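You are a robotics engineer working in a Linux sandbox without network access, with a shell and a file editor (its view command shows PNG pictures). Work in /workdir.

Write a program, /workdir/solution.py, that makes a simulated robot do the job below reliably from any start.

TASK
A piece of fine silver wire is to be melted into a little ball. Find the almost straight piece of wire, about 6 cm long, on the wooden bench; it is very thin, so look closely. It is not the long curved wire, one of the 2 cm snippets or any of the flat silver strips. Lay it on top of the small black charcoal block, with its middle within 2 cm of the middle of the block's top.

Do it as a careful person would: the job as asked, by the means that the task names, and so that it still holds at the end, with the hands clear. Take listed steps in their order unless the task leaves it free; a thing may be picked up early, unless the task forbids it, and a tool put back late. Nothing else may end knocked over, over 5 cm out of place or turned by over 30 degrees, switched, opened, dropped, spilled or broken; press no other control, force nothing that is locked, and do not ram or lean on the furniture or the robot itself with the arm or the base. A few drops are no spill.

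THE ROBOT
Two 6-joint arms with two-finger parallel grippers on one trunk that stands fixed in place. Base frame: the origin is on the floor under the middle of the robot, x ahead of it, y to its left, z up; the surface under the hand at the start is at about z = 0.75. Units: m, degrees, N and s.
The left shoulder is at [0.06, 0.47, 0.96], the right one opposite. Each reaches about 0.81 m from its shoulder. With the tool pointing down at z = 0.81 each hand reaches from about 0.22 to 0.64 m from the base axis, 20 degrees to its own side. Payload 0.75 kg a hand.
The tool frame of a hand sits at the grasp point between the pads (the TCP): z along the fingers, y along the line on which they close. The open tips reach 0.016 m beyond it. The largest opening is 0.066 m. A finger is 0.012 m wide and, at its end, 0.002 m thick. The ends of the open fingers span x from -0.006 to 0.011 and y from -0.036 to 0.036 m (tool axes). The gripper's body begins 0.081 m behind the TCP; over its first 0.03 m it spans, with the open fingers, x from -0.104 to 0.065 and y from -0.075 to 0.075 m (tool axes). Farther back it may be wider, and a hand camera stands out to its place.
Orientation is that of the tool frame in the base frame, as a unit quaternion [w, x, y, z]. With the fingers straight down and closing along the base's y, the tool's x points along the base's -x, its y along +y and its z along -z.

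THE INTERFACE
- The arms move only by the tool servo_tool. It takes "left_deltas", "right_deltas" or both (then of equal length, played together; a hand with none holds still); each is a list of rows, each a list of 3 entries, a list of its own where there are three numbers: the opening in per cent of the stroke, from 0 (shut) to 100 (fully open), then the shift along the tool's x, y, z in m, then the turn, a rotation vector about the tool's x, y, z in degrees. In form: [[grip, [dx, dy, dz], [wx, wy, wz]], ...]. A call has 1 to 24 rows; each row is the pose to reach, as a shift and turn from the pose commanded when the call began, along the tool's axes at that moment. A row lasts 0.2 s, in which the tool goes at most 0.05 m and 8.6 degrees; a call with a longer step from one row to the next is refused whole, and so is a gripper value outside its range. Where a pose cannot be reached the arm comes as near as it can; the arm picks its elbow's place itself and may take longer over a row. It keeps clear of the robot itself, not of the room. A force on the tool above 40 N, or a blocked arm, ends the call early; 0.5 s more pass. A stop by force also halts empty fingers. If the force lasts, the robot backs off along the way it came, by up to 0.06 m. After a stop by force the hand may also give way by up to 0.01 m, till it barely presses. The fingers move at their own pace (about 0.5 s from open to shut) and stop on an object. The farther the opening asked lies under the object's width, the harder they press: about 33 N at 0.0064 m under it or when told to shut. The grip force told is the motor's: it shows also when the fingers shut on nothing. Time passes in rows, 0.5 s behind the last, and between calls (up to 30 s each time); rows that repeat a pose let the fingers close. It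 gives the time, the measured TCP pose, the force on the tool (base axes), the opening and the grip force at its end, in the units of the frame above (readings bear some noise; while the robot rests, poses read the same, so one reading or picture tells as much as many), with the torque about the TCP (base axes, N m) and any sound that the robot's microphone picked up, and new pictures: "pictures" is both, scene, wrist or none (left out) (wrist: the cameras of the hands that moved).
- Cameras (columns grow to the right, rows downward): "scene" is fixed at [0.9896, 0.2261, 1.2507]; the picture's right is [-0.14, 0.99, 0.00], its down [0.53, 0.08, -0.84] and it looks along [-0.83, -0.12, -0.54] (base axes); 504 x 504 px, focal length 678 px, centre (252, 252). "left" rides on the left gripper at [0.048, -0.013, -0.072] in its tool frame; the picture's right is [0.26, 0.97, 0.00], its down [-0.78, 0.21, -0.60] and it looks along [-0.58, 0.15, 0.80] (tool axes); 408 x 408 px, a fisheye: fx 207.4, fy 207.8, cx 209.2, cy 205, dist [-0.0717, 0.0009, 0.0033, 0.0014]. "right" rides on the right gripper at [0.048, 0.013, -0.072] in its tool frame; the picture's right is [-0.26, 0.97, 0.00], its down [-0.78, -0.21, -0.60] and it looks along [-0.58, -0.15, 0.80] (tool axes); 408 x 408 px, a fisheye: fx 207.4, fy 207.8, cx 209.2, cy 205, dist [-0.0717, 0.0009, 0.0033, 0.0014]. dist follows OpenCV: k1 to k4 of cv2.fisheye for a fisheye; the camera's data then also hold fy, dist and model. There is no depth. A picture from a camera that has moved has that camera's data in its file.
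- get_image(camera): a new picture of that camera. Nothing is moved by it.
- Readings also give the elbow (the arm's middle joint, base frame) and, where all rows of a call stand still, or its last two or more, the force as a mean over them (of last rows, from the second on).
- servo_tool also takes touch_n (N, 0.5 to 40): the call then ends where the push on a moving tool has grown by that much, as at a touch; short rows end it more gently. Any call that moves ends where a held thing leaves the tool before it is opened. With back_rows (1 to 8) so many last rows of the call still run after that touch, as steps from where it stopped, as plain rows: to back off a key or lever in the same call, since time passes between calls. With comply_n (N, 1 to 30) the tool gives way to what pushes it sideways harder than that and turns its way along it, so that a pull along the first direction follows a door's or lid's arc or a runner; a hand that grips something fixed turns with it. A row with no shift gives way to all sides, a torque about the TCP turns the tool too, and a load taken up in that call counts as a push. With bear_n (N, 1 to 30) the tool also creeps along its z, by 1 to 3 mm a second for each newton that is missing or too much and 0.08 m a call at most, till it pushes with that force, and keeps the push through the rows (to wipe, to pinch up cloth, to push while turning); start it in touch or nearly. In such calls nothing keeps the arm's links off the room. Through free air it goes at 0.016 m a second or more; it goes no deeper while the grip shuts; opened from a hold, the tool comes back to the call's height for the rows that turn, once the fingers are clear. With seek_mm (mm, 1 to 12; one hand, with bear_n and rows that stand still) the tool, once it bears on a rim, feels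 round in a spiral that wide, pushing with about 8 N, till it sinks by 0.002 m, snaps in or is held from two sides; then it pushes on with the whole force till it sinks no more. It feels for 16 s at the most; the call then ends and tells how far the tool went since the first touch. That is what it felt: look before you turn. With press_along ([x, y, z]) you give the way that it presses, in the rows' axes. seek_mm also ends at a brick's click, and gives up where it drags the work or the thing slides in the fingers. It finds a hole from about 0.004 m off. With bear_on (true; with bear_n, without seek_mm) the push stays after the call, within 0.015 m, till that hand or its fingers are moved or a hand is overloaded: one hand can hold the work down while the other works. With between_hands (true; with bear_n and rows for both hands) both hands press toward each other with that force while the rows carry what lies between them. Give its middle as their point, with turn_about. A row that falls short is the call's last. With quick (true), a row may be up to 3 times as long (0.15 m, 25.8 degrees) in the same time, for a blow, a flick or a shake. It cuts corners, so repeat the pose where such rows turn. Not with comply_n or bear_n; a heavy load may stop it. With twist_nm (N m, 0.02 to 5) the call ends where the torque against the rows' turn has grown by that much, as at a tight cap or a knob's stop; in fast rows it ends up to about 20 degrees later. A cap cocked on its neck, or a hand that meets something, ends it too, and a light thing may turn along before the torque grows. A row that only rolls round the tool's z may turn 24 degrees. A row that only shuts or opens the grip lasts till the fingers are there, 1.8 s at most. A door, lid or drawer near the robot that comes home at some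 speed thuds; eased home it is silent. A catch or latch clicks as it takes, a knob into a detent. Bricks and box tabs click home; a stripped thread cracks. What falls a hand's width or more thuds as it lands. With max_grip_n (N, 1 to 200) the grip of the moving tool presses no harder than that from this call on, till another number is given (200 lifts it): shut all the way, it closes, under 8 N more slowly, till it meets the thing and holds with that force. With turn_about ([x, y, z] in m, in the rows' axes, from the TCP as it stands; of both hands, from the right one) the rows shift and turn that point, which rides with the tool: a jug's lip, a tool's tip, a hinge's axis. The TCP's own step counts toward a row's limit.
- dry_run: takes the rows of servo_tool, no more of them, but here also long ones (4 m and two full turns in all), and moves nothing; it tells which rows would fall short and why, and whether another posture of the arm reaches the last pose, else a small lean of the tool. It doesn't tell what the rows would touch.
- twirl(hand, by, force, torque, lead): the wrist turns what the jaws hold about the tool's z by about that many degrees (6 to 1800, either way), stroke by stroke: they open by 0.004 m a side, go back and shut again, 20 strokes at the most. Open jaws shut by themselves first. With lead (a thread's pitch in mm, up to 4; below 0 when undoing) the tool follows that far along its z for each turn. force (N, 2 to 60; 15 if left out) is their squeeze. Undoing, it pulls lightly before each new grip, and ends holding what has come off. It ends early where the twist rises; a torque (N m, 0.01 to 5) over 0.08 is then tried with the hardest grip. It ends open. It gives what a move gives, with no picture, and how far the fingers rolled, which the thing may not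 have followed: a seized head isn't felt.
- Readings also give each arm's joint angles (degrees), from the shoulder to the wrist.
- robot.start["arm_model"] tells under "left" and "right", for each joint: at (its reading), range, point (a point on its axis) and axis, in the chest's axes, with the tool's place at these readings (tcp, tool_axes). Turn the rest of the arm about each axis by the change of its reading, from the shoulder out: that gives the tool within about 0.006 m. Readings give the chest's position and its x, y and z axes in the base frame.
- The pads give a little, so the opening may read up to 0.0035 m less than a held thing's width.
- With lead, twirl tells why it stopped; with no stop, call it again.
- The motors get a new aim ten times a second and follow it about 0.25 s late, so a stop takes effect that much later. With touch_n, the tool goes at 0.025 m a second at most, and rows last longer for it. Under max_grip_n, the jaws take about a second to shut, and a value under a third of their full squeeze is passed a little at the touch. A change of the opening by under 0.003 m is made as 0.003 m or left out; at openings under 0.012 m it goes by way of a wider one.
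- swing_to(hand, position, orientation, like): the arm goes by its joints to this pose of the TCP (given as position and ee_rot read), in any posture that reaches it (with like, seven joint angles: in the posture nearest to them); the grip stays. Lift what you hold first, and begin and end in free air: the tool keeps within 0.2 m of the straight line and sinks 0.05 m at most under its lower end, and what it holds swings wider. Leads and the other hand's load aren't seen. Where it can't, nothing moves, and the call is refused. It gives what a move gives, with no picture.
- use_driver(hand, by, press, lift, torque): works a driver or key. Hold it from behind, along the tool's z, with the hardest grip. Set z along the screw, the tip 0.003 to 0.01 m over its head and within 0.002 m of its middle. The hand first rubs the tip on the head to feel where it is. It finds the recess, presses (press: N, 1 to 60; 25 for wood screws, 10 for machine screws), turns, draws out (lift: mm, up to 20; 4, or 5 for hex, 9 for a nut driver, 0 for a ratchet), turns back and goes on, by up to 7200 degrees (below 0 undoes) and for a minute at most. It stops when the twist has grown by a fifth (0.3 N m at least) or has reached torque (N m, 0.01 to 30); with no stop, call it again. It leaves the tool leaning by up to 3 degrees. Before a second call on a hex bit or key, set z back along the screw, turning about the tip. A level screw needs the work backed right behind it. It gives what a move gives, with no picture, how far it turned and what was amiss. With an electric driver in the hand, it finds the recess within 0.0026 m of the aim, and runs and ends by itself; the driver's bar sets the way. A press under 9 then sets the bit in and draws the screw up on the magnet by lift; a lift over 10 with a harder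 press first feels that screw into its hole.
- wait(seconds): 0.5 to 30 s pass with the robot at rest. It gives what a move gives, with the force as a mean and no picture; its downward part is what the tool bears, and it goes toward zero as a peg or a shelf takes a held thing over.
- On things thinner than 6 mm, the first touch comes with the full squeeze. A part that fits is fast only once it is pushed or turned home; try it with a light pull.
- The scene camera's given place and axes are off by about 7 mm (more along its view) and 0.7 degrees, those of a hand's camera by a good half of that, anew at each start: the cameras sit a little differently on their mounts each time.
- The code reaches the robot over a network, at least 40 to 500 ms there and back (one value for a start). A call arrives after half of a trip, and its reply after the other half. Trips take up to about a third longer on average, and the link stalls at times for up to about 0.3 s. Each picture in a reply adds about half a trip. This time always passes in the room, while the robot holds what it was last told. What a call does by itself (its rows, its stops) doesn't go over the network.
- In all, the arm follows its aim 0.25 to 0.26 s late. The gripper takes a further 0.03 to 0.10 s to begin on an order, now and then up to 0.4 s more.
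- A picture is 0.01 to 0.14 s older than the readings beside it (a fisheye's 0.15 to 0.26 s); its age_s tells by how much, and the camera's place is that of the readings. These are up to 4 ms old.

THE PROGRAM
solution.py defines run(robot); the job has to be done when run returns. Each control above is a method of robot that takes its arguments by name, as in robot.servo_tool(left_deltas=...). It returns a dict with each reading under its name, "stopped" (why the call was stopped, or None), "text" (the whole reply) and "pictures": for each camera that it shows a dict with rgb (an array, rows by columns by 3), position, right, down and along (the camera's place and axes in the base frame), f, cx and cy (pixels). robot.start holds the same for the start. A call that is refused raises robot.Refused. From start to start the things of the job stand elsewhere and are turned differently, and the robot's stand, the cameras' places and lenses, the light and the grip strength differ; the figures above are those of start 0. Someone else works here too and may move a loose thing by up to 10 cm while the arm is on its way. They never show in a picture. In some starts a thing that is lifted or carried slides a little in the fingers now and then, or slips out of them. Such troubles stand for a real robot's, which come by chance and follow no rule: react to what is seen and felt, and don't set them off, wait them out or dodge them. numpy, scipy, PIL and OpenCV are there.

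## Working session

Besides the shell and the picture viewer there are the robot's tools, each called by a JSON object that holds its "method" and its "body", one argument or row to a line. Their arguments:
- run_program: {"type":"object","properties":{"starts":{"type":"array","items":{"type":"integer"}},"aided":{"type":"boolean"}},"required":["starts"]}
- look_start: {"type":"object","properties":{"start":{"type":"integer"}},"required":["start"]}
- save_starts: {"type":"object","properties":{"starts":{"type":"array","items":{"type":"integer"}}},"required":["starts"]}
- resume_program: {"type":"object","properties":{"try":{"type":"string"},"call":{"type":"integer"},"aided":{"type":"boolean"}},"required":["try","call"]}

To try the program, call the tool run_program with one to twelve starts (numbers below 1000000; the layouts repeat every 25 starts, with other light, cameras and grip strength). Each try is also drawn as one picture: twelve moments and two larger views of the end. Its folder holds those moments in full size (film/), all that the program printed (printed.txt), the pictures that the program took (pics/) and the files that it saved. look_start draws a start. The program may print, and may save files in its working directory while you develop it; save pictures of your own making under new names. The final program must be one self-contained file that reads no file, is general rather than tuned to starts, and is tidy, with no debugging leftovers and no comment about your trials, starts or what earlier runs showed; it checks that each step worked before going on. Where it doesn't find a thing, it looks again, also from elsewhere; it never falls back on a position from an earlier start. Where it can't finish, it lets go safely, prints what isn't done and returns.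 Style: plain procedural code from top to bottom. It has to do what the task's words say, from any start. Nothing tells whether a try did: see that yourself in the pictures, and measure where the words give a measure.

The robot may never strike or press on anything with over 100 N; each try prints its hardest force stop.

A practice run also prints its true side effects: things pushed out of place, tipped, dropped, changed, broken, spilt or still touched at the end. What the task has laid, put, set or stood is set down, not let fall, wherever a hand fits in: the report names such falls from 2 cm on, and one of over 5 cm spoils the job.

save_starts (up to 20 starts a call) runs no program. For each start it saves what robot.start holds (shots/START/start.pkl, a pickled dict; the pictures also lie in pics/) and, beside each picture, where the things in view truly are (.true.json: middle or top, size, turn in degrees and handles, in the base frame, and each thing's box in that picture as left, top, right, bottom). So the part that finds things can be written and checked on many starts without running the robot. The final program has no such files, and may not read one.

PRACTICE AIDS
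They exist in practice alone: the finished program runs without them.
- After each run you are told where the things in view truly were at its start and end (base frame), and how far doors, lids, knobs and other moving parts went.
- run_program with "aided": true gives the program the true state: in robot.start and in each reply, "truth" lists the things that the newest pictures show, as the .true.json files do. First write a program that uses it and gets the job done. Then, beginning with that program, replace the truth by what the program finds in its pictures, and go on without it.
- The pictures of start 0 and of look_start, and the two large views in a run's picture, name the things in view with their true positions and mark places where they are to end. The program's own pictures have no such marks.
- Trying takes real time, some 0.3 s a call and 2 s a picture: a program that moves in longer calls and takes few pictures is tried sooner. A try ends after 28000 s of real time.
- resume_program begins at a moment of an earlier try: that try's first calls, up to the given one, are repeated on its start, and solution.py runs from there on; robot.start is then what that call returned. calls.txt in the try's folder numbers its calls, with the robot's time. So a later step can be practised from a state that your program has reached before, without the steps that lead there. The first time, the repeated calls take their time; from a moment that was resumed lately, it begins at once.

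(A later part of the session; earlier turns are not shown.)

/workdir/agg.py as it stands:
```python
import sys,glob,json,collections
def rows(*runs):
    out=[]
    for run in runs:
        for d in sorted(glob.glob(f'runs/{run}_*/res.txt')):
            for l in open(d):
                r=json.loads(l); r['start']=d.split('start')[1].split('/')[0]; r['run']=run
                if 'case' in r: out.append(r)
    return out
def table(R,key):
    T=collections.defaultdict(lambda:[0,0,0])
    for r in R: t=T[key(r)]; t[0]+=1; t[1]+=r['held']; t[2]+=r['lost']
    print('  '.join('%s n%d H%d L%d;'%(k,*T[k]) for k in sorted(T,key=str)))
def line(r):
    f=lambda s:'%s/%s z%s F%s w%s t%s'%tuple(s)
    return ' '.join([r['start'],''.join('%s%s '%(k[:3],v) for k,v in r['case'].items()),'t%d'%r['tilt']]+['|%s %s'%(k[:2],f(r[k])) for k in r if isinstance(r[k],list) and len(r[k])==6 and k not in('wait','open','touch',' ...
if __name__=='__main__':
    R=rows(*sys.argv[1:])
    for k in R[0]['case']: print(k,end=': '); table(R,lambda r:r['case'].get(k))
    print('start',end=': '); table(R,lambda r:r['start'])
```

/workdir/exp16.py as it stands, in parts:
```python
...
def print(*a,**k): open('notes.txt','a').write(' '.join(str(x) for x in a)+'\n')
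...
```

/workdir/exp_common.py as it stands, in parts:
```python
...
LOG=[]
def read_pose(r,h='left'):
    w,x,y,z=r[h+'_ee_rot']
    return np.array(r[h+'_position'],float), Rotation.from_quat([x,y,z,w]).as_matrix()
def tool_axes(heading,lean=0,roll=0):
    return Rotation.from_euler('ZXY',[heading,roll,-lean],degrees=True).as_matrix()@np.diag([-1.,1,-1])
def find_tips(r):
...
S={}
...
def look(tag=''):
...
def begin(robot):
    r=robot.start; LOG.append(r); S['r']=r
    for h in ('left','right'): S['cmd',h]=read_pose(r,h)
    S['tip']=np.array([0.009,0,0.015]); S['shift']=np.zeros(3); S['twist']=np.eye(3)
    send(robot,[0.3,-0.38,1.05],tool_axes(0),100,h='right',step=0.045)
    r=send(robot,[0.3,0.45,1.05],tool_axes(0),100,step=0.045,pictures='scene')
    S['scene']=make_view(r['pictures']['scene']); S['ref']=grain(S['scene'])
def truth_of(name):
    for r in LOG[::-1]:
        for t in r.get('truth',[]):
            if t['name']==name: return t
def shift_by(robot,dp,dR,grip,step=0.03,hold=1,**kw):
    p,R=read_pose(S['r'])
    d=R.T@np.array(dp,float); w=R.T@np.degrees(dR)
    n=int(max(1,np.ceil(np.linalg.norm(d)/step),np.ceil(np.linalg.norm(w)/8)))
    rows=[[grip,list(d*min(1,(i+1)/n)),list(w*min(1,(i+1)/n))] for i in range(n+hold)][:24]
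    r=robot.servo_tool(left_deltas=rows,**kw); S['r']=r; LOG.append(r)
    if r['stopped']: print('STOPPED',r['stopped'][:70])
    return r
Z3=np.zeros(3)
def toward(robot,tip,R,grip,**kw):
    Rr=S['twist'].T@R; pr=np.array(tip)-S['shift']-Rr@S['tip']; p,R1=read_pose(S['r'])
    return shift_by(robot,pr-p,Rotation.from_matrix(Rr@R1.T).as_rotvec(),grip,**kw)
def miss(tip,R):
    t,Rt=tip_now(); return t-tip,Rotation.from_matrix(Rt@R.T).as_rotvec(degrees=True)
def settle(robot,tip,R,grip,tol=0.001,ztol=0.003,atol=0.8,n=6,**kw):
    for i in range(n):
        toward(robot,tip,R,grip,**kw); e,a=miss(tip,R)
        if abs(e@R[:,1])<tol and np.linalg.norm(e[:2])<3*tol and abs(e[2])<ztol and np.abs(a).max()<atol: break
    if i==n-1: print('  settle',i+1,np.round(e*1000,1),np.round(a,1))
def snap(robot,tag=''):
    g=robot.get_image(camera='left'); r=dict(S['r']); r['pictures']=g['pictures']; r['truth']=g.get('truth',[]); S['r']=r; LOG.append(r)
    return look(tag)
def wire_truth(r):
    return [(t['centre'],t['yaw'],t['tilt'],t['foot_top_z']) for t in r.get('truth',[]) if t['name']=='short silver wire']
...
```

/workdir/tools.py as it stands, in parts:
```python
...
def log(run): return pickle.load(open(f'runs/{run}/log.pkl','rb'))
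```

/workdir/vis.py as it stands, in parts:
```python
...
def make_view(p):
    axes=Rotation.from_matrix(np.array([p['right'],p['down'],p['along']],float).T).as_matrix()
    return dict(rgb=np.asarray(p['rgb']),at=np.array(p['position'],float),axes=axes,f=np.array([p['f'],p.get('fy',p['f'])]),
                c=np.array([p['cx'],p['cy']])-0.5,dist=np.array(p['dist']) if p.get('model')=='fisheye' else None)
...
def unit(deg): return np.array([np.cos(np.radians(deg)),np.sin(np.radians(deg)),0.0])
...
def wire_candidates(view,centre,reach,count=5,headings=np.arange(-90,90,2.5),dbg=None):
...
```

```bash
cd /workdir; cat > t_probe.py <<'E'
exec(open('vis.py').read()); exec(open('exp_common.py').read())
import tools
L=tools.log('026_start7')
tip=np.array([0.0111,-0.0035,0.0153])
for r in L:
    if r.get('tag')=='probe':
        v=make_view(r['pictures']['left']); p,R=read_pose(r)
        tw=r['view']['axes']@v['axes'].T
        Rt=tw@R; pt=r['view']['at']+tw@(p-v['at'])
        c=pt+Rt@tip
        print(r['case'],'read z',round(p[2]*1000-750,2),'read lean/roll',np.round(np.degrees(np.arcsin(R[2,:2])),1),'true',np.round(np.degrees(np.arcsin(Rt[2,:2])),1),'corner z reg',round(c[2]*1000-750,2),'corner read',round((p+R@tip)[2]*1000-750,2),'F',r['left_contact_force'][2],'gap',r['left_finger_gap'])
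E
python3 t_probe.py
```

```text
(20, -30, 0) read z 9.2 read lean/roll [28.2 -0.7] true [30.6  0. ] corner z reg 6.61 corner read 0.99 F 8.3 gap 0.0014
(20, -20, 0) read z 12.0 read lean/roll [16.6 -2.3] true [18.8 -1.1] corner z reg 4.43 corner read 0.67 F 9.6 gap 0.0021
(20, -12, 0) read z 13.6 read lean/roll [ 9.1 -2.8] true [11.  -1.4] corner z reg 2.96 corner read 0.44 F 8.0 gap 0.0021
(20, -8, 0) read z 14.0 read lean/roll [ 5.1 -3.2] true [ 6.8 -1.6] corner z reg 2.1 corner read -0.04 F 9.5 gap 0.0021
(20, -5, 0) read z 14.4 read lean/roll [ 2.3 -3.5] true [ 3.8 -1.9] corner z reg 1.57 corner read -0.2 F 9.8 gap 0.0021
(20, -3, 0) read z 14.8 read lean/roll [ 0.6 -4. ] true [ 2.1 -2.3] corner z reg 1.49 corner read -0.11 F 10.7 gap 0.0021
(20, -1.5, 0) read z 14.7 read lean/roll [-0.6 -3.5] true [ 0.8 -1.8] corner z reg 0.93 corner read -0.47 F 9.2 gap 0.0021
(20, 0, 0) read z 15.1 read lean/roll [-2.2 -4. ] true [-0.9 -2.2] corner z reg 0.95 corner read -0.33 F 9.7 gap 0.0021
(20, 1.5, 0) read z 15.0 read lean/roll [-3.1 -3.5] true [-1.9 -1.7] corner z reg 0.8 corner read -0.64 F 9.2 gap 0.0021
(20, 3, 0) read z 15.6 read lean/roll [-4.7 -4.2] true [-3.6 -2.4] corner z reg 0.72 corner read -0.26 F 10.0 gap 0.0021
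(20, 5, 0) read z 16.0 read lean/roll [-6.6 -3.7] true [-5.6 -1.8] corner z reg 1.06 corner read -0.21 F 8.9 gap 0.0023
(20, 8, 0) read z 16.5 read lean/roll [-9.4 -4.3] true [-8.6 -2.4] corner z reg 0.94 corner read -0.1 F 9.9 gap 0.0021
(20, 12, 0) read z 16.8 read lean/roll [-13.1  -3.8] true [-12.6  -2. ] corner z reg 0.84 corner read -0.35 F 8.9 gap 0.0021
(20, 20, 0) read z 17.0 read lean/roll [-21.   -4.1] true [-21.2  -2.2] corner z reg 1.06 corner read -0.97 F 9.5 gap 0.0023
(20, 30, 0) read z 15.8 read lean/roll [-29.8  -1.7] true [-30.6  -0. ] corner z reg 1.01 corner read -2.88 F 9.6 gap 0.0012
(-70, 0, -20) read z 12.5 read lean/roll [ -2.7 -16.4] true [ -1.3 -19.3] corner z reg 1.58 corner read -1.69 F 8.9 gap 0.0014
(-70, 0, -12) read z 14.0 read lean/roll [-3.1 -7.9] true [ -1.5 -10.4] corner z reg 1.21 corner read -1.26 F 8.4 gap 0.0016
(-70, 0, -6) read z 14.6 read lean/roll [-3.5 -2.8] true [-1.7 -5.1] corner z reg 0.68 corner read -1.16 F 8.3 gap 0.0016
(-70, 0, -3) read z 15.0 read lean/roll [-4.2  0. ] true [-2.3 -2.1] corner z reg 0.45 corner read -1.07 F 8.6 gap 0.0016
(-70, 0, 0) read z 15.1 read lean/roll [-3.6  2.8] true [-1.6  0.9] corner z reg 0.62 corner read -1.02 F 8.8 gap 0.0018
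(-70, 0, 3) read z 15.5 read lean/roll [-4.3  5.4] true [-2.2  3.8] corner z reg 0.6 corner read -0.85 F 10.2 gap 0.0016
(-70, 0, 6) read z 15.3 read lean/roll [-4.4  8. ] true [-2.3  6.5] corner z reg 0.42 corner read -1.15 F 10.0 gap 0.0016
(-70, 0, 12) read z 15.6 read lean/roll [-4.1 14.1] true [-2.  13.2] corner z reg 1.03 corner read -0.84 F 9.7 gap 0.0016
(-70, 0, 20) read z 15.0 read lean/roll [-4.1 21.4] true [-2.2 21. ] corner z reg 1.48 corner read -1.27 F 8.7 gap 0.0016
```

```bash
cd /workdir; cat > exp19.py <<'E'
import json
def st(r):
    w=wire_truth(r)
    return [round(r['left_finger_gap']*1000,1),r['left_finger_force'],round(r['left_position'][2]*1000-750,1),round(r['left_contact_force'][2]),round(w[0][0][2]*1000-750) if w else None,w[0][2] if w else None]
def down(): return list(read_pose(S['r'])[1].T@[0,0,-1.])
def touch(robot,grip,press):
    for k in range(4):
        z=S['r']['left_position'][2]; r=shift_by(robot,Z3,Z3,grip,hold=5,bear_n=press,press_along=down())
        if z-r['left_position'][2]<0.00025 and r['left_contact_force'][2]>5: break
    return r
def note(**a): open('res.txt','a').write(json.dumps(a,default=float)+'\n')
def print(*a,**k): open('notes.txt','a').write(' '.join(str(x) for x in a)+'\n')
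def trial(robot):
    begin(robot)
    rng=np.random.default_rng(int(S['scene']['rgb'].sum())+SEED)
    r=toward(robot,[0.42,0.05,0.93],tool_axes(0,10),100,hold=3,pictures='wrist'); t=find_tips(r); S['tip']=corner=t[0]; look('survey')
    off=None
    for n in range(TRIES):
        t=truth_of('short silver wire'); c=np.array(t['centre'],float); flipped=t['tilt']>90
        hd=(t['yaw']+(-23.5 if flipped else 23.5)+160)%180-160
        case=choose(rng,n,flipped)
        lean=case.get('lean',0); S['tip']=corner-([0.0055,0,0] if abs(lean)<3 else [0.003,0,0])
        at=c+(0 if off is None else off)
        toward(robot,[at[0],at[1],0.80],tool_axes(hd+90,lean),100,max_grip_n=200)
        settle(robot,[at[0],at[1],0.78],tool_axes(hd+90,lean),100,tol=0.005,ztol=0.006,atol=4); v=snap(robot,'hover')
        w=wire_candidates(v,at,0.055,1,hd+np.arange(-8,9,1.))[0]
        if w['score']<0.3 or np.linalg.norm(w['at']-at)>0.035: note(end='no wire'); return
        at=w['at']; hd=w['heading']; off=at-c
        g=at+unit(hd+90)*w['side']*WIRE_BOW
        R=tool_axes(hd+90,lean)
        settle(robot,[g[0],g[1],0.765],R,100,step=0.01); snap(robot,'low')
        settle(robot,[g[0],g[1],0.755],R,100,step=0.005,atol=0.5)
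        r=touch(robot,100,1); out=dict(case=case,tilt=t['tilt'],side=w['side'],touch=st(r))
        P=case['press']
        if P>1:
            r=shift_by(robot,Z3,Z3,100,hold=8,bear_n=P,press_along=down()); out['press']=st(r)
            r=shift_by(robot,Z3,Z3,100,hold=6,bear_n=1,press_along=down()); out['ease']=st(r)
        snap(robot,'down')
        e,a=miss(np.array([g[0],g[1],0.75]),R); out['off']=[round(x,1) for x in (1000*e@unit(hd),1000*e@unit(hd+90)*w['side'],a@unit(hd),a@unit(hd+90))]
        r=shift_by(robot,Z3,Z3,case['grip'],hold=0,max_grip_n=case['force'],pictures='wrist'); out['shut']=st(r); r['tag']='shut'
        r=shift_by(robot,[0,0,0.010],Z3,case['grip'],step=0.005,hold=0); out['lift']=st(r)
        r=shift_by(robot,[0,0,0.03],Z3,case['grip'],step=0.007,hold=0); out['up']=st(r)
        wt=wire_truth(r); held=bool(wt and wt[0][0][2]>0.757)
        if held:
            r=robot.wait(seconds=3); S['r']=dict(S['r'],**r); out['wait']=st(r)
            settle(robot,[g[0],g[1],0.757],R,case['grip'],step=0.005,tol=0.003,atol=3)
            touch(robot,case['grip'],1)
            r=shift_by(robot,Z3,Z3,100,hold=1,max_grip_n=200); out['open']=st(r)
            r=shift_by(robot,[0,0,0.04],Z3,100,step=0.01,hold=1)
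        r=shift_by(robot,Z3,Z3,100,hold=0)
        if not wire_truth(r):
            r=robot.get_image(camera='left'); LOG.append(r)
        lost=not wire_truth(r) or wire_truth(r)[0][0][2]<0.7
        note(held=held,lost=bool(lost),**out)
        if lost: return
        for x in LOG[:-3]:
            if x.get('tag') not in ('down','shut'): x.pop('pictures',None)
E
cat > cases.py <<'E'
SEED=3; TRIES=8
def choose(rng,n,flipped):
    grip,force=[(0,1),(0,2),(0,4),(85,200)][n%4]
    return dict(grip=grip,force=force,press=int(rng.choice([1,10])),lean=0)
E
cat vis.py exp_common.py cases.py exp19.py > solution.py
```

```text
(no output)
```

{"method": "run_program", "body": {
  "starts": [3,8,28],
  "aided": true
}}

```text
start 3: the program ran to its end; ended at 247 s after 161 calls; force stops 0; side effects: none; picture: runs/027_start3/film.png
truly, at the start (base frame, m): short silver wire middle [0.345, -0.005, 0.75], turned -90.0 degrees; charcoal block middle [0.613, 0.098, 0.76], turned 179.0 degrees; silver bezel strip middle [0.328, 0.204, 0.751], turned -90.0 degrees; long silver offcut middle [0.38, 0.231, 0.75], turned -90.0 degrees; first silver bezel strip bend middle [0.336, 0.186, 0.75], turned to 0.0 degrees (shut 0.0, open 80.0); short silver offcut middle [0.394, 0.228, 0.75], turned -90.0 degrees; second silver bezel strip bend middle [0.345, 0.17, 0.75], turned to 0.0 degrees (shut 0.0, open 80.0); brass tweezers middle [0.44, 0.221, 0.755], turned 46.0 degrees; third silver bezel strip bend middle [0.352, 0.154, 0.751], turned to 0.0 degrees (shut 0.0, open 80.0); brass tweezers arm middle [0.439, 0.227, 0.755], turned to -0.0 degrees (shut 0.0, open 4.0); fourth silver bezel strip bend middle [0.358, 0.141, 0.752], turned to 0.0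 degrees (shut 0.0, open 80.0); soldering pick middle [0.434, 0.177, 0.754], turned 43.0 degrees; silver star plate middle [0.464, 0.143, 0.75], turned -90.0 degrees; silver star plate middle [0.487, 0.176, 0.75], turned -90.0 degrees; torch igniter button middle [0.585, -0.075, 0.897], slid to -0.0 (shut 0.0, open 0.005); torch gas knob middle [0.585, -0.1, 0.875], turned to 0.0 degrees (shut 0.0, open 120.0)
truly, at the end (base frame, m): short silver wire middle [0.335, 0.025, 0.75], turned -94.0 degrees; charcoal block middle [0.613, 0.098, 0.76], turned 179.0 degrees; third long silver wire bend middle [0.394, 0.0, 0.75], turned to -0.0 degrees (shut 0.0, open 80.0); second long silver wire bend middle [0.415, 0.029, 0.75], turned to -0.0 degrees (shut 0.0, open 80.0); first long silver wire bend middle [0.417, 0.064, 0.75], turned to -0.0 degrees (shut 0.0, open 80.0); long silver wire middle [0.403, 0.096, 0.75], turned -90.0 degrees; fourth silver bezel strip bend middle [0.358, 0.141, 0.752], turned to 0.0 degrees (shut 0.0, open 80.0); thin silver offcut middle [0.447, 0.086, 0.75], turned -90.0 degrees; soldering pick middle [0.434, 0.177, 0.754], turned 43.0 degrees; silver star plate middle [0.47, 0.115, 0.75], turned -90.0 degrees; silver star plate middle [0.464, 0.143, 0.75], turned -90.0 degrees; brass tweezers middle [0.44, 0.221, 0.755], turned 46.0 degrees; short silver offcut middle [0.394, 0.228, 0.75], turned -90.0 degrees; long silver offcut middle [0.38, 0.231, 0.75], turned -90.0 degrees; silver star plate middle [0.487, 0.176, 0.75], turned -90.0 degrees; brass tweezers arm middle [0.439, 0.227, 0.755], turned to -0.0 degrees (shut 0.0, open 4.0)
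truly, parts that move: first silver bezel strip bend turns from 0 (shut) to 80 (open) degrees: 0 at the start, 0 to 0 on the way, 0 at the end; second silver bezel strip bend turns from 0 (shut) to 80 (open) degrees: 0 at the start, 0 to 0 on the way, 0 at the end; third silver bezel strip bend turns from 0 (shut) to 80 (open) degrees: 0 at the start, 0 to 0 on the way, 0 at the end; brass tweezers arm turns from 0 (shut) to 4 (open) degrees: -0 at the start, -0 to -0 on the way, -0 at the end; fourth silver bezel strip bend turns from 0 (shut) to 80 (open) degrees: 0 at the start, 0 to 0 on the way, 0 at the end; torch igniter button slides from 0 (shut) to 5 (open) mm: -0 at the start, -0 to -0 on the way, -0 at the end; torch gas knob turns from 0 (shut) to 120 (open) degrees: 0 at the start, 0 to 0 on the way, 0 at the end; third hand jaw turns from 0 (shut) to 10 (open) degrees: -0 at the start, -0 to -0 on the way, -0 at the end

start 8: the program ran to its end; ended at 248 s after 162 calls; force stops 0; side effects: none; picture: runs/027_start8/film.png
truly, at the start (base frame, m): short silver wire middle [0.518, 0.155, 0.75], turned -90.0 degrees; charcoal block middle [0.606, 0.094, 0.76], turned -169.0 degrees; torch igniter button middle [0.585, -0.075, 0.897], slid to -0.0 (shut 0.0, open 0.005); torch gas knob middle [0.585, -0.1, 0.875], turned to 0.0 degrees (shut 0.0, open 120.0); butane blowtorch middle [0.585, -0.059, 0.821], turned -90.0 degrees; thin silver offcut middle [0.447, 0.086, 0.75], turned -90.0 degrees; long silver offcut middle [0.38, 0.231, 0.75], turned -90.0 degrees; short silver offcut middle [0.394, 0.228, 0.75], turned -90.0 degrees; silver bezel strip middle [0.328, 0.204, 0.751], turned -90.0 degrees; brass tweezers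 arm middle [0.439, 0.227, 0.755], turned to -0.0 degrees (shut 0.0, open 4.0); brass tweezers middle [0.44, 0.221, 0.755], turned 46.0 degrees; first silver bezel strip bend middle [0.336, 0.186, 0.75], turned to 0.0 degrees (shut 0.0, open 80.0); narrow silver ring middle [0.515, -0.18, 0.756], turned -90.0 degrees; second silver bezel strip bend middle [0.345, 0.17, 0.75], turned to 0.0 degrees (shut 0.0, open 80.0); fourth silver bezel strip bend middle [0.358, 0.141, 0.752], turned to 0.0 degrees (shut 0.0, open 80.0); soldering pick middle [0.434, 0.177, 0.754], turned 43.0 degrees
truly, at the end (base frame, m): short silver wire middle [0.481, 0.101, 0.751], turned -97.0 degrees; charcoal block middle [0.606, 0.094, 0.76], turned -169.0 degrees; silver star plate middle [0.475, 0.105, 0.75], turned -97.0 degrees; red stone middle [0.472, 0.103, 0.752], turned -50.0 degrees; purple stone middle [0.469, 0.143, 0.752], turned -82.0 degrees; thin silver offcut middle [0.447, 0.086, 0.75], turned -90.0 degrees; silver star plate middle [0.466, 0.143, 0.75], turned -82.0 degrees; silver star plate middle [0.486, 0.176, 0.75], turned -90.0 degrees; first long silver wire bend middle [0.417, 0.064, 0.75], turned to -0.0 degrees (shut 0.0, open 80.0); long silver wire middle [0.403, 0.096, 0.75], turned -90.0 degrees; soldering pick middle [0.434, 0.177, 0.754], turned 43.0 degrees; second long silver wire bend middle [0.415, 0.029, 0.75], turned to -0.0 degrees (shut 0.0, open 80.0); brass tweezers middle [0.44, 0.221, 0.755], turned 46.0 degrees; brass tweezers arm middle [0.439, 0.227, 0.755], turned to -0.0 degrees (shut 0.0, open 4.0); fourth silver bezel strip bend middle [0.358, 0.141, 0.752], turned to 0.0 degrees (shut 0.0, open 80.0); third silver bezel strip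 bend middle [0.352, 0.154, 0.751], turned to 0.0 degrees (shut 0.0, open 80.0)
truly, parts that move: torch igniter button slides from 0 (shut) to 5 (open) mm: -0 at the start, -0 to -0 on the way, -0 at the end; torch gas knob turns from 0 (shut) to 120 (open) degrees: 0 at the start, 0 to 0 on the way, 0 at the end; brass tweezers arm turns from 0 (shut) to 4 (open) degrees: -0 at the start, -0 to -0 on the way, -0 at the end; first silver bezel strip bend turns from 0 (shut) to 80 (open) degrees: 0 at the start, 0 to 0 on the way, 0 at the end; second silver bezel strip bend turns from 0 (shut) to 80 (open) degrees: 0 at the start, 0 to 0 on the way, 0 at the end; fourth silver bezel strip bend turns from 0 (shut) to 80 (open) degrees: 0 at the start, 0 to 0 on the way, 0 at the end; third silver bezel strip bend turns from 0 (shut) to 80 (open) degrees: 0 at the start, 0 to 0 on the way, 0 at the end; third hand jaw turns from 0 (shut) to 10 (open) degrees: -0 at the start, -0 to -0 on the way, -0 at the end

start 28: the program ran to its end; ended at 82 s after 59 calls; force stops 0; side effects: none; picture: runs/027_start28/film.png
truly, at the start (base frame, m): short silver wire middle [0.345, -0.005, 0.75], turned -90.0 degrees; charcoal block middle [0.613, 0.098, 0.76], turned 179.0 degrees; torch gas knob middle [0.585, -0.1, 0.875], turned to 0.0 degrees (shut 0.0, open 120.0); torch igniter button middle [0.585, -0.075, 0.897], slid to -0.0 (shut 0.0, open 0.005); narrow silver ring middle [0.515, -0.18, 0.756], turned -90.0 degrees; blackened silver ring middle [0.51, -0.212, 0.757], turned -90.0 degrees; steel bench block middle [0.35, -0.3, 0.76], turned -86.0 degrees; butane blowtorch middle [0.585, -0.059, 0.821], turned -90.0 degrees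; soldering pick middle [0.434, 0.177, 0.754], turned 43.0 degrees; wide silver ring middle [0.56, -0.18, 0.76], turned -90.0 degrees; second silver bezel strip bend middle [0.345, 0.17, 0.75], turned to 0.0 degrees (shut 0.0, open 80.0); third silver bezel strip bend middle [0.352, 0.154, 0.751], turned to 0.0 degrees (shut 0.0, open 80.0); first silver bezel strip bend middle [0.336, 0.186, 0.75], turned to 0.0 degrees (shut 0.0, open 80.0); fourth silver bezel strip bend middle [0.358, 0.141, 0.752], turned to 0.0 degrees (shut 0.0, open 80.0); brass tweezers middle [0.44, 0.221, 0.755], turned 46.0 degrees; silver bezel strip middle [0.328, 0.204, 0.751], turned -90.0 degrees
truly, at the end (base frame, m): charcoal block middle [0.613, 0.098, 0.76], turned 179.0 degrees; thin silver offcut middle [0.447, 0.086, 0.75], turned -90.0 degrees; fourth silver bezel strip bend middle [0.358, 0.141, 0.752], turned to 0.0 degrees (shut 0.0, open 80.0); third silver bezel strip bend middle [0.352, 0.154, 0.751], turned to 0.0 degrees (shut 0.0, open 80.0); second silver bezel strip bend middle [0.345, 0.17, 0.75], turned to 0.0 degrees (shut 0.0, open 80.0); silver star plate middle [0.47, 0.115, 0.75], turned -90.0 degrees; soldering pick middle [0.434, 0.177, 0.754], turned 43.0 degrees; first silver bezel strip bend middle [0.336, 0.186, 0.75], turned to 0.0 degrees (shut 0.0, open 80.0); silver star plate middle [0.464, 0.143, 0.75], turned -90.0 degrees; silver bezel strip middle [0.328, 0.204, 0.751], turned -90.0 degrees; brass tweezers middle [0.44, 0.221, 0.755], turned 46.0 degrees; silver star plate middle [0.487, 0.176, 0.75], turned -90.0 degrees; short silver offcut middle [0.394, 0.228, 0.75], turned -90.0 degrees; long silver offcut middle [0.38, 0.231, 0.75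], turned -90.0 degrees; brass tweezers arm middle [0.439, 0.227, 0.755], turned to -0.0 degrees (shut 0.0, open 4.0); narrow silver ring middle [0.515, -0.18, 0.756], turned -90.0 degrees
truly, parts that move: torch gas knob turns from 0 (shut) to 120 (open) degrees: 0 at the start, 0 to 0 on the way, 0 at the end; torch igniter button slides from 0 (shut) to 5 (open) mm: -0 at the start, -0 to -0 on the way, -0 at the end; second silver bezel strip bend turns from 0 (shut) to 80 (open) degrees: 0 at the start, 0 to 0 on the way, 0 at the end; third silver bezel strip bend turns from 0 (shut) to 80 (open) degrees: 0 at the start, 0 to 0 on the way, 0 at the end; first silver bezel strip bend turns from 0 (shut) to 80 (open) degrees: 0 at the start, 0 to 0 on the way, 0 at the end; fourth silver bezel strip bend turns from 0 (shut) to 80 (open) degrees: 0 at the start, 0 to 0 on the way, 0 at the end; brass tweezers arm turns from 0 (shut) to 4 (open) degrees: -0 at the start, -0 to -0 on the way, -0 at the end; third hand jaw turns from 0 (shut) to 10 (open) degrees: -0 at the start, -0 to -0 on the way, -0 at the end
```

```bash
cd /workdir; python3 -c "
from agg import *
for r in rows('027'): print(line(r), r['touch'][2:4], r['off'])
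"; cat runs/027*/notes.txt; grep -h end runs/027*/res.txt
```

```text
28 gri0 for1 pre1 lea0  t0 |sh 57.7/2.4 z16.1 F6 w0 t1 |li 57.4/1.2 z16.9 F0 w0 t4 |up 44.5/0.1 z24.3 F3 w0 t0  [16.2, 7] [-0.7, -0.8, -0.2, 0.0]
28 gri0 for2 pre1 lea0  t0 |sh 57.7/2.9 z16.2 F7 w0 t1 |li 57.1/0.6 z16.1 F-1 w2 t103 |up 36.7/0.2 z16.7 F-1 w0 t180  [16.2, 8] [0.4, -0.4, -0.1, -0.0]
28 gri0 for4 pre10 lea0  t180 |pr 64.1/0.1 z16.2 F14 w0 t180 |ea 65.0/0.0 z16.3 F6 w0 t180 |sh 45.1/5.2 z16.2 F7 w-33 t112 |li 29.7/0.0 z16.5 F-1 w-33 t112 |up 0.0/0.1 z32.7 F-8 w-33 t112  [16.4, 8] [1.0, -0.6, 0.1, 0.1]
3 gri0 for1 pre1 lea0  t0 |sh 51.1/1.0 z16.8 F6 w0 t0 |li 35.0/0.1 z17.2 F0 w0 t0 |up 5.9/0.0 z31.1 F-7 w0 t0  [16.3, 7] [-0.9, 0.9, -0.2, -0.1]
3 gri0 for2 pre10 lea0  t0 |pr 65.9/0.3 z16.5 F14 w0 t0 |ea 65.9/0.1 z16.5 F7 w0 t0 |sh 58.1/1.7 z16.4 F6 w3 t28 |li 47.1/0.1 z17.1 F0 w0 t0 |up 23.2/0.0 z30.8 F-7 w0 t0  [16.5, 7] [3.2, 1.0, 0.3, -0.6]
3 gri0 for4 pre10 lea0  t0 |pr 65.9/0.2 z16.1 F15 w0 t0 |ea 65.9/0.0 z16.1 F7 w0 t0 |sh 57.2/11.4 z16.1 F7 w0 t2 |li 40.7/0.1 z17.5 F1 w0 t0 |up 13.5/0.1 z30.3 F-8 w0 t0  [15.9, 8] [2.8, 1.9, 0.0, -0.2]
3 gri85 for200 pre10 lea0  t0 |pr 64.8/0.0 z16.1 F13 w0 t0 |ea 65.5/0.1 z16.3 F5 w0 t0 |sh 57.4/7.9 z16.2 F5 w1 t2 |li 57.4/9.0 z16.6 F0 w1 t2 |up 54.7/0.0 z25.5 F-2 w0 t0  [16.2, 7] [-0.2, -0.5, -0.2, -0.0]
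3 gri0 for1 pre10 lea0  t0 |pr 65.9/1.0 z16.1 F14 w0 t0 |ea 65.9/0.2 z16.1 F7 w0 t0 |sh 62.1/1.1 z16.1 F7 w0 t0 |li 52.2/0.1 z17.1 F-1 w0 t1 |up 28.5/0.0 z29.9 F-8 w0 t0  [16.0, 6] [1.3, 0.5, 0.0, -0.4]
3 gri0 for2 pre10 lea0  t0 |pr 64.2/0.0 z16.4 F14 w0 t0 |ea 65.0/0.1 z16.5 F6 w0 t0 |sh 0.0/22.6 z16.9 F5 w0 t2 |li 0.0/23.4 z17.0 F-1 w1 t3 |up 0.0/23.1 z31.7 F-8 w0 t0  [16.7, 6] [0.8, 0.8, -0.0, 0.3]
3 gri0 for4 pre10 lea0  t0 |pr 64.4/0.0 z16.0 F14 w0 t0 |ea 65.5/0.2 z16.3 F5 w0 t0 |sh 33.1/0.9 z16.9 F4 w0 t0 |li 12.9/0.1 z17.1 F-2 w0 t0 |up 0.0/21.2 z34.4 F-8 w0 t0  [16.7, 7] [0.0, -0.3, 0.1, -0.1]
3 gri85 for200 pre1 lea0  t0 |sh 57.0/1.9 z16.8 F6 w0 t1 |li 56.6/0.1 z16.4 F-1 w0 t0 |up 56.6/0.1 z33.4 F-7 w0 t0  [16.5, 5] [0.0, 0.1, -0.2, 0.3]
8 gri0 for1 pre10 lea0  t0 |pr 66.0/0.4 z14.7 F13 w0 t0 |ea 65.8/0.0 z14.8 F6 w0 t0 |sh 53.3/0.7 z15.6 F0 w0 t1 |li 34.6/0.1 z15.8 F-5 w0 t0 |up 10.4/0.0 z37.5 F-8 w0 t0  [14.8, 6] [-0.0, -0.9, -0.2, 0.1]
8 gri0 for2 pre10 lea0  t0 |pr 66.0/0.2 z14.8 F14 w0 t0 |ea 66.0/0.0 z14.9 F6 w0 t0 |sh 29.4/1.7 z15.2 F6 w4 t66 |li 14.8/0.1 z15.2 F0 w2 t68 |up 0.0/0.2 z29.3 F-7 w2 t61  [14.9, 8] [-0.6, 1.7, -0.0, -0.0]
8 gri0 for4 pre10 lea0  t0 |pr 66.0/0.1 z15.4 F13 w0 t0 |ea 66.0/0.1 z15.5 F6 w0 t0 |sh 0.0/5.4 z15.4 F4 w1 t4 |li 0.0/5.0 z15.8 F0 w0 t0 |up 0.0/4.8 z29.6 F-7 w0 t0  [15.4, 7] [3.9, 3.1, 0.4, -0.7]
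8 gri85 for200 pre1 lea0  t0 |sh 56.2/1.2 z14.8 F8 w2 t4 |li 56.2/0.7 z15.0 F-2 w1 t3 |up 55.9/0.2 z25.3 F-8 w0 t0  [15.0, 7] [2.2, 2.8, 0.3, -0.3]
8 gri0 for1 pre1 lea0  t0 |sh 57.7/1.6 z14.7 F6 w0 t5 |li 57.5/1.0 z14.7 F0 w1 t2 |up 35.1/0.1 z30.1 F-5 w0 t0  [14.7, 6] [2.5, 2.1, 0.2, -0.0]
8 gri0 for2 pre10 lea0  t0 |pr 66.0/0.0 z14.7 F15 w0 t0 |ea 66.0/0.0 z14.8 F6 w0 t0 |sh 55.6/2.8 z14.2 F7 w0 t0 |li 42.4/0.4 z14.6 F-1 w1 t20 |up 12.5/0.1 z28.1 F-6 w1 t20  [14.7, 7] [-0.2, 0.6, 0.4, 0.2]
8 gri0 for4 pre10 lea0  t20 |pr 66.0/0.0 z15.3 F14 w2 t5 |ea 65.8/0.1 z15.4 F5 w2 t5 |sh 0.0/11.4 z15.7 F5 w3 t67 |li 0.0/11.7 z15.5 F-2 w3 t65 |up 0.0/11.7 z28.5 F-8 w1 t19  [16.8, 7] [4.5, 1.5, 0.5, -0.6]
8 gri85 for200 pre10 lea0  t19 |pr 65.8/0.1 z15.6 F13 w0 t75 |ea 65.5/0.0 z15.8 F6 w0 t68 |sh 55.9/0.3 z16.1 F7 w0 t68 |li 55.6/0.1 z15.9 F-2 w0 t22 |up 55.6/0.1 z27.9 F-8 w1 t18  [17.8, 4] [5.9, 5.0, 1.3, -1.7]
look survey 397 451 shift [-7.1  1.2  1.1] twist [-0.9  0.2  0.3] tip [0.4106 0.0551 0.9328]
STOPPED stopped in row 5 (left hand): the held thing left the tool; the comman
STOPPED stopped in row 2 (left hand): the held thing left the tool; the comman
look survey 307 357 shift [ 4.1  3.  -5.4] twist [-1.   0.5  1. ] tip [0.4199 0.058  0.9361]
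  settle 6 [-0.8  1.4 -3.7] [ 0.5  0.1 -0.1]
  settle 6 [ 0.8 -1.  -1.5] [-0.1 -0.1  0. ]
STOPPED stopped in row 2 (left hand): the held thing left the tool; the comman
STOPPED stopped in row 2 (left hand): the held thing left the tool; the comman
STOPPED stopped in row 4 (left hand): the held thing left the tool; the comman
  settle 6 [ 0.1  1.8 -3.2] [ 0.3  0.  -0.1]
  settle 6 [-1.9  2.5 -1.5] [0.7 0.5 0. ]
look survey 193 281 shift [  8.6 -18.3   5.4] twist [-2.4  0.6 -1.2] tip [0.4273 0.0363 0.9286]
STOPPED stopped in row 1 (left hand): the held thing left the tool; the comman
  settle 6 [-0.4  0.5 -1.5] [0.1 0.2 0.1]
  settle 6 [-0.6  0.5 -4.9] [ 0.1  0.3 -0.1]
{"end": "no wire"}
```

```bash
cd /workdir; python3 -c "
from agg import *
for r in rows('020'): print(line(r), '|T',r['touch'][:4], r['off'])
"
```

```text
Traceback (most recent call last):
  File "<string>", line 3, in <module>
    for r in rows('020'): print(line(r), '|T',r['touch'][:4], r['off'])
             ~~~~^^^^^^^
  File "/workdir/agg.py", line 7, in rows
    r=json.loads(l); r['start']=d.split('start')[1].split('/')[0]; r['run']=run
json.decoder.JSONDecodeError: Expecting value: line 1 column 1 (char 0)
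```

```bash
cd /workdir; python3 -c "
from agg import *
for r in rows('019'): 
    c=r['case']; print(r['start'],' '.join('%s%s'%(k[:3],v) for k,v in c.items()),'t%d'%r['tilt'],'T',r['touch'][:3],'S',r['shut'][:3],r['shut'][4:],'L',r['lift'][:2],r['lift'][5],'U',r['up'][:2],r['up'][5],'HELD'*r['held']+'LOST'*r['lost'],r.get('off',[0]*4)[1:])
"
```

```text
Traceback (most recent call last):
  File "<string>", line 3, in <module>
    for r in rows('019'):
             ~~~~^^^^^^^
  File "/workdir/agg.py", line 7, in rows
    r=json.loads(l); r['start']=d.split('start')[1].split('/')[0]; r['run']=run
json.decoder.JSONDecodeError: Expecting value: line 1 column 1 (char 0)
```

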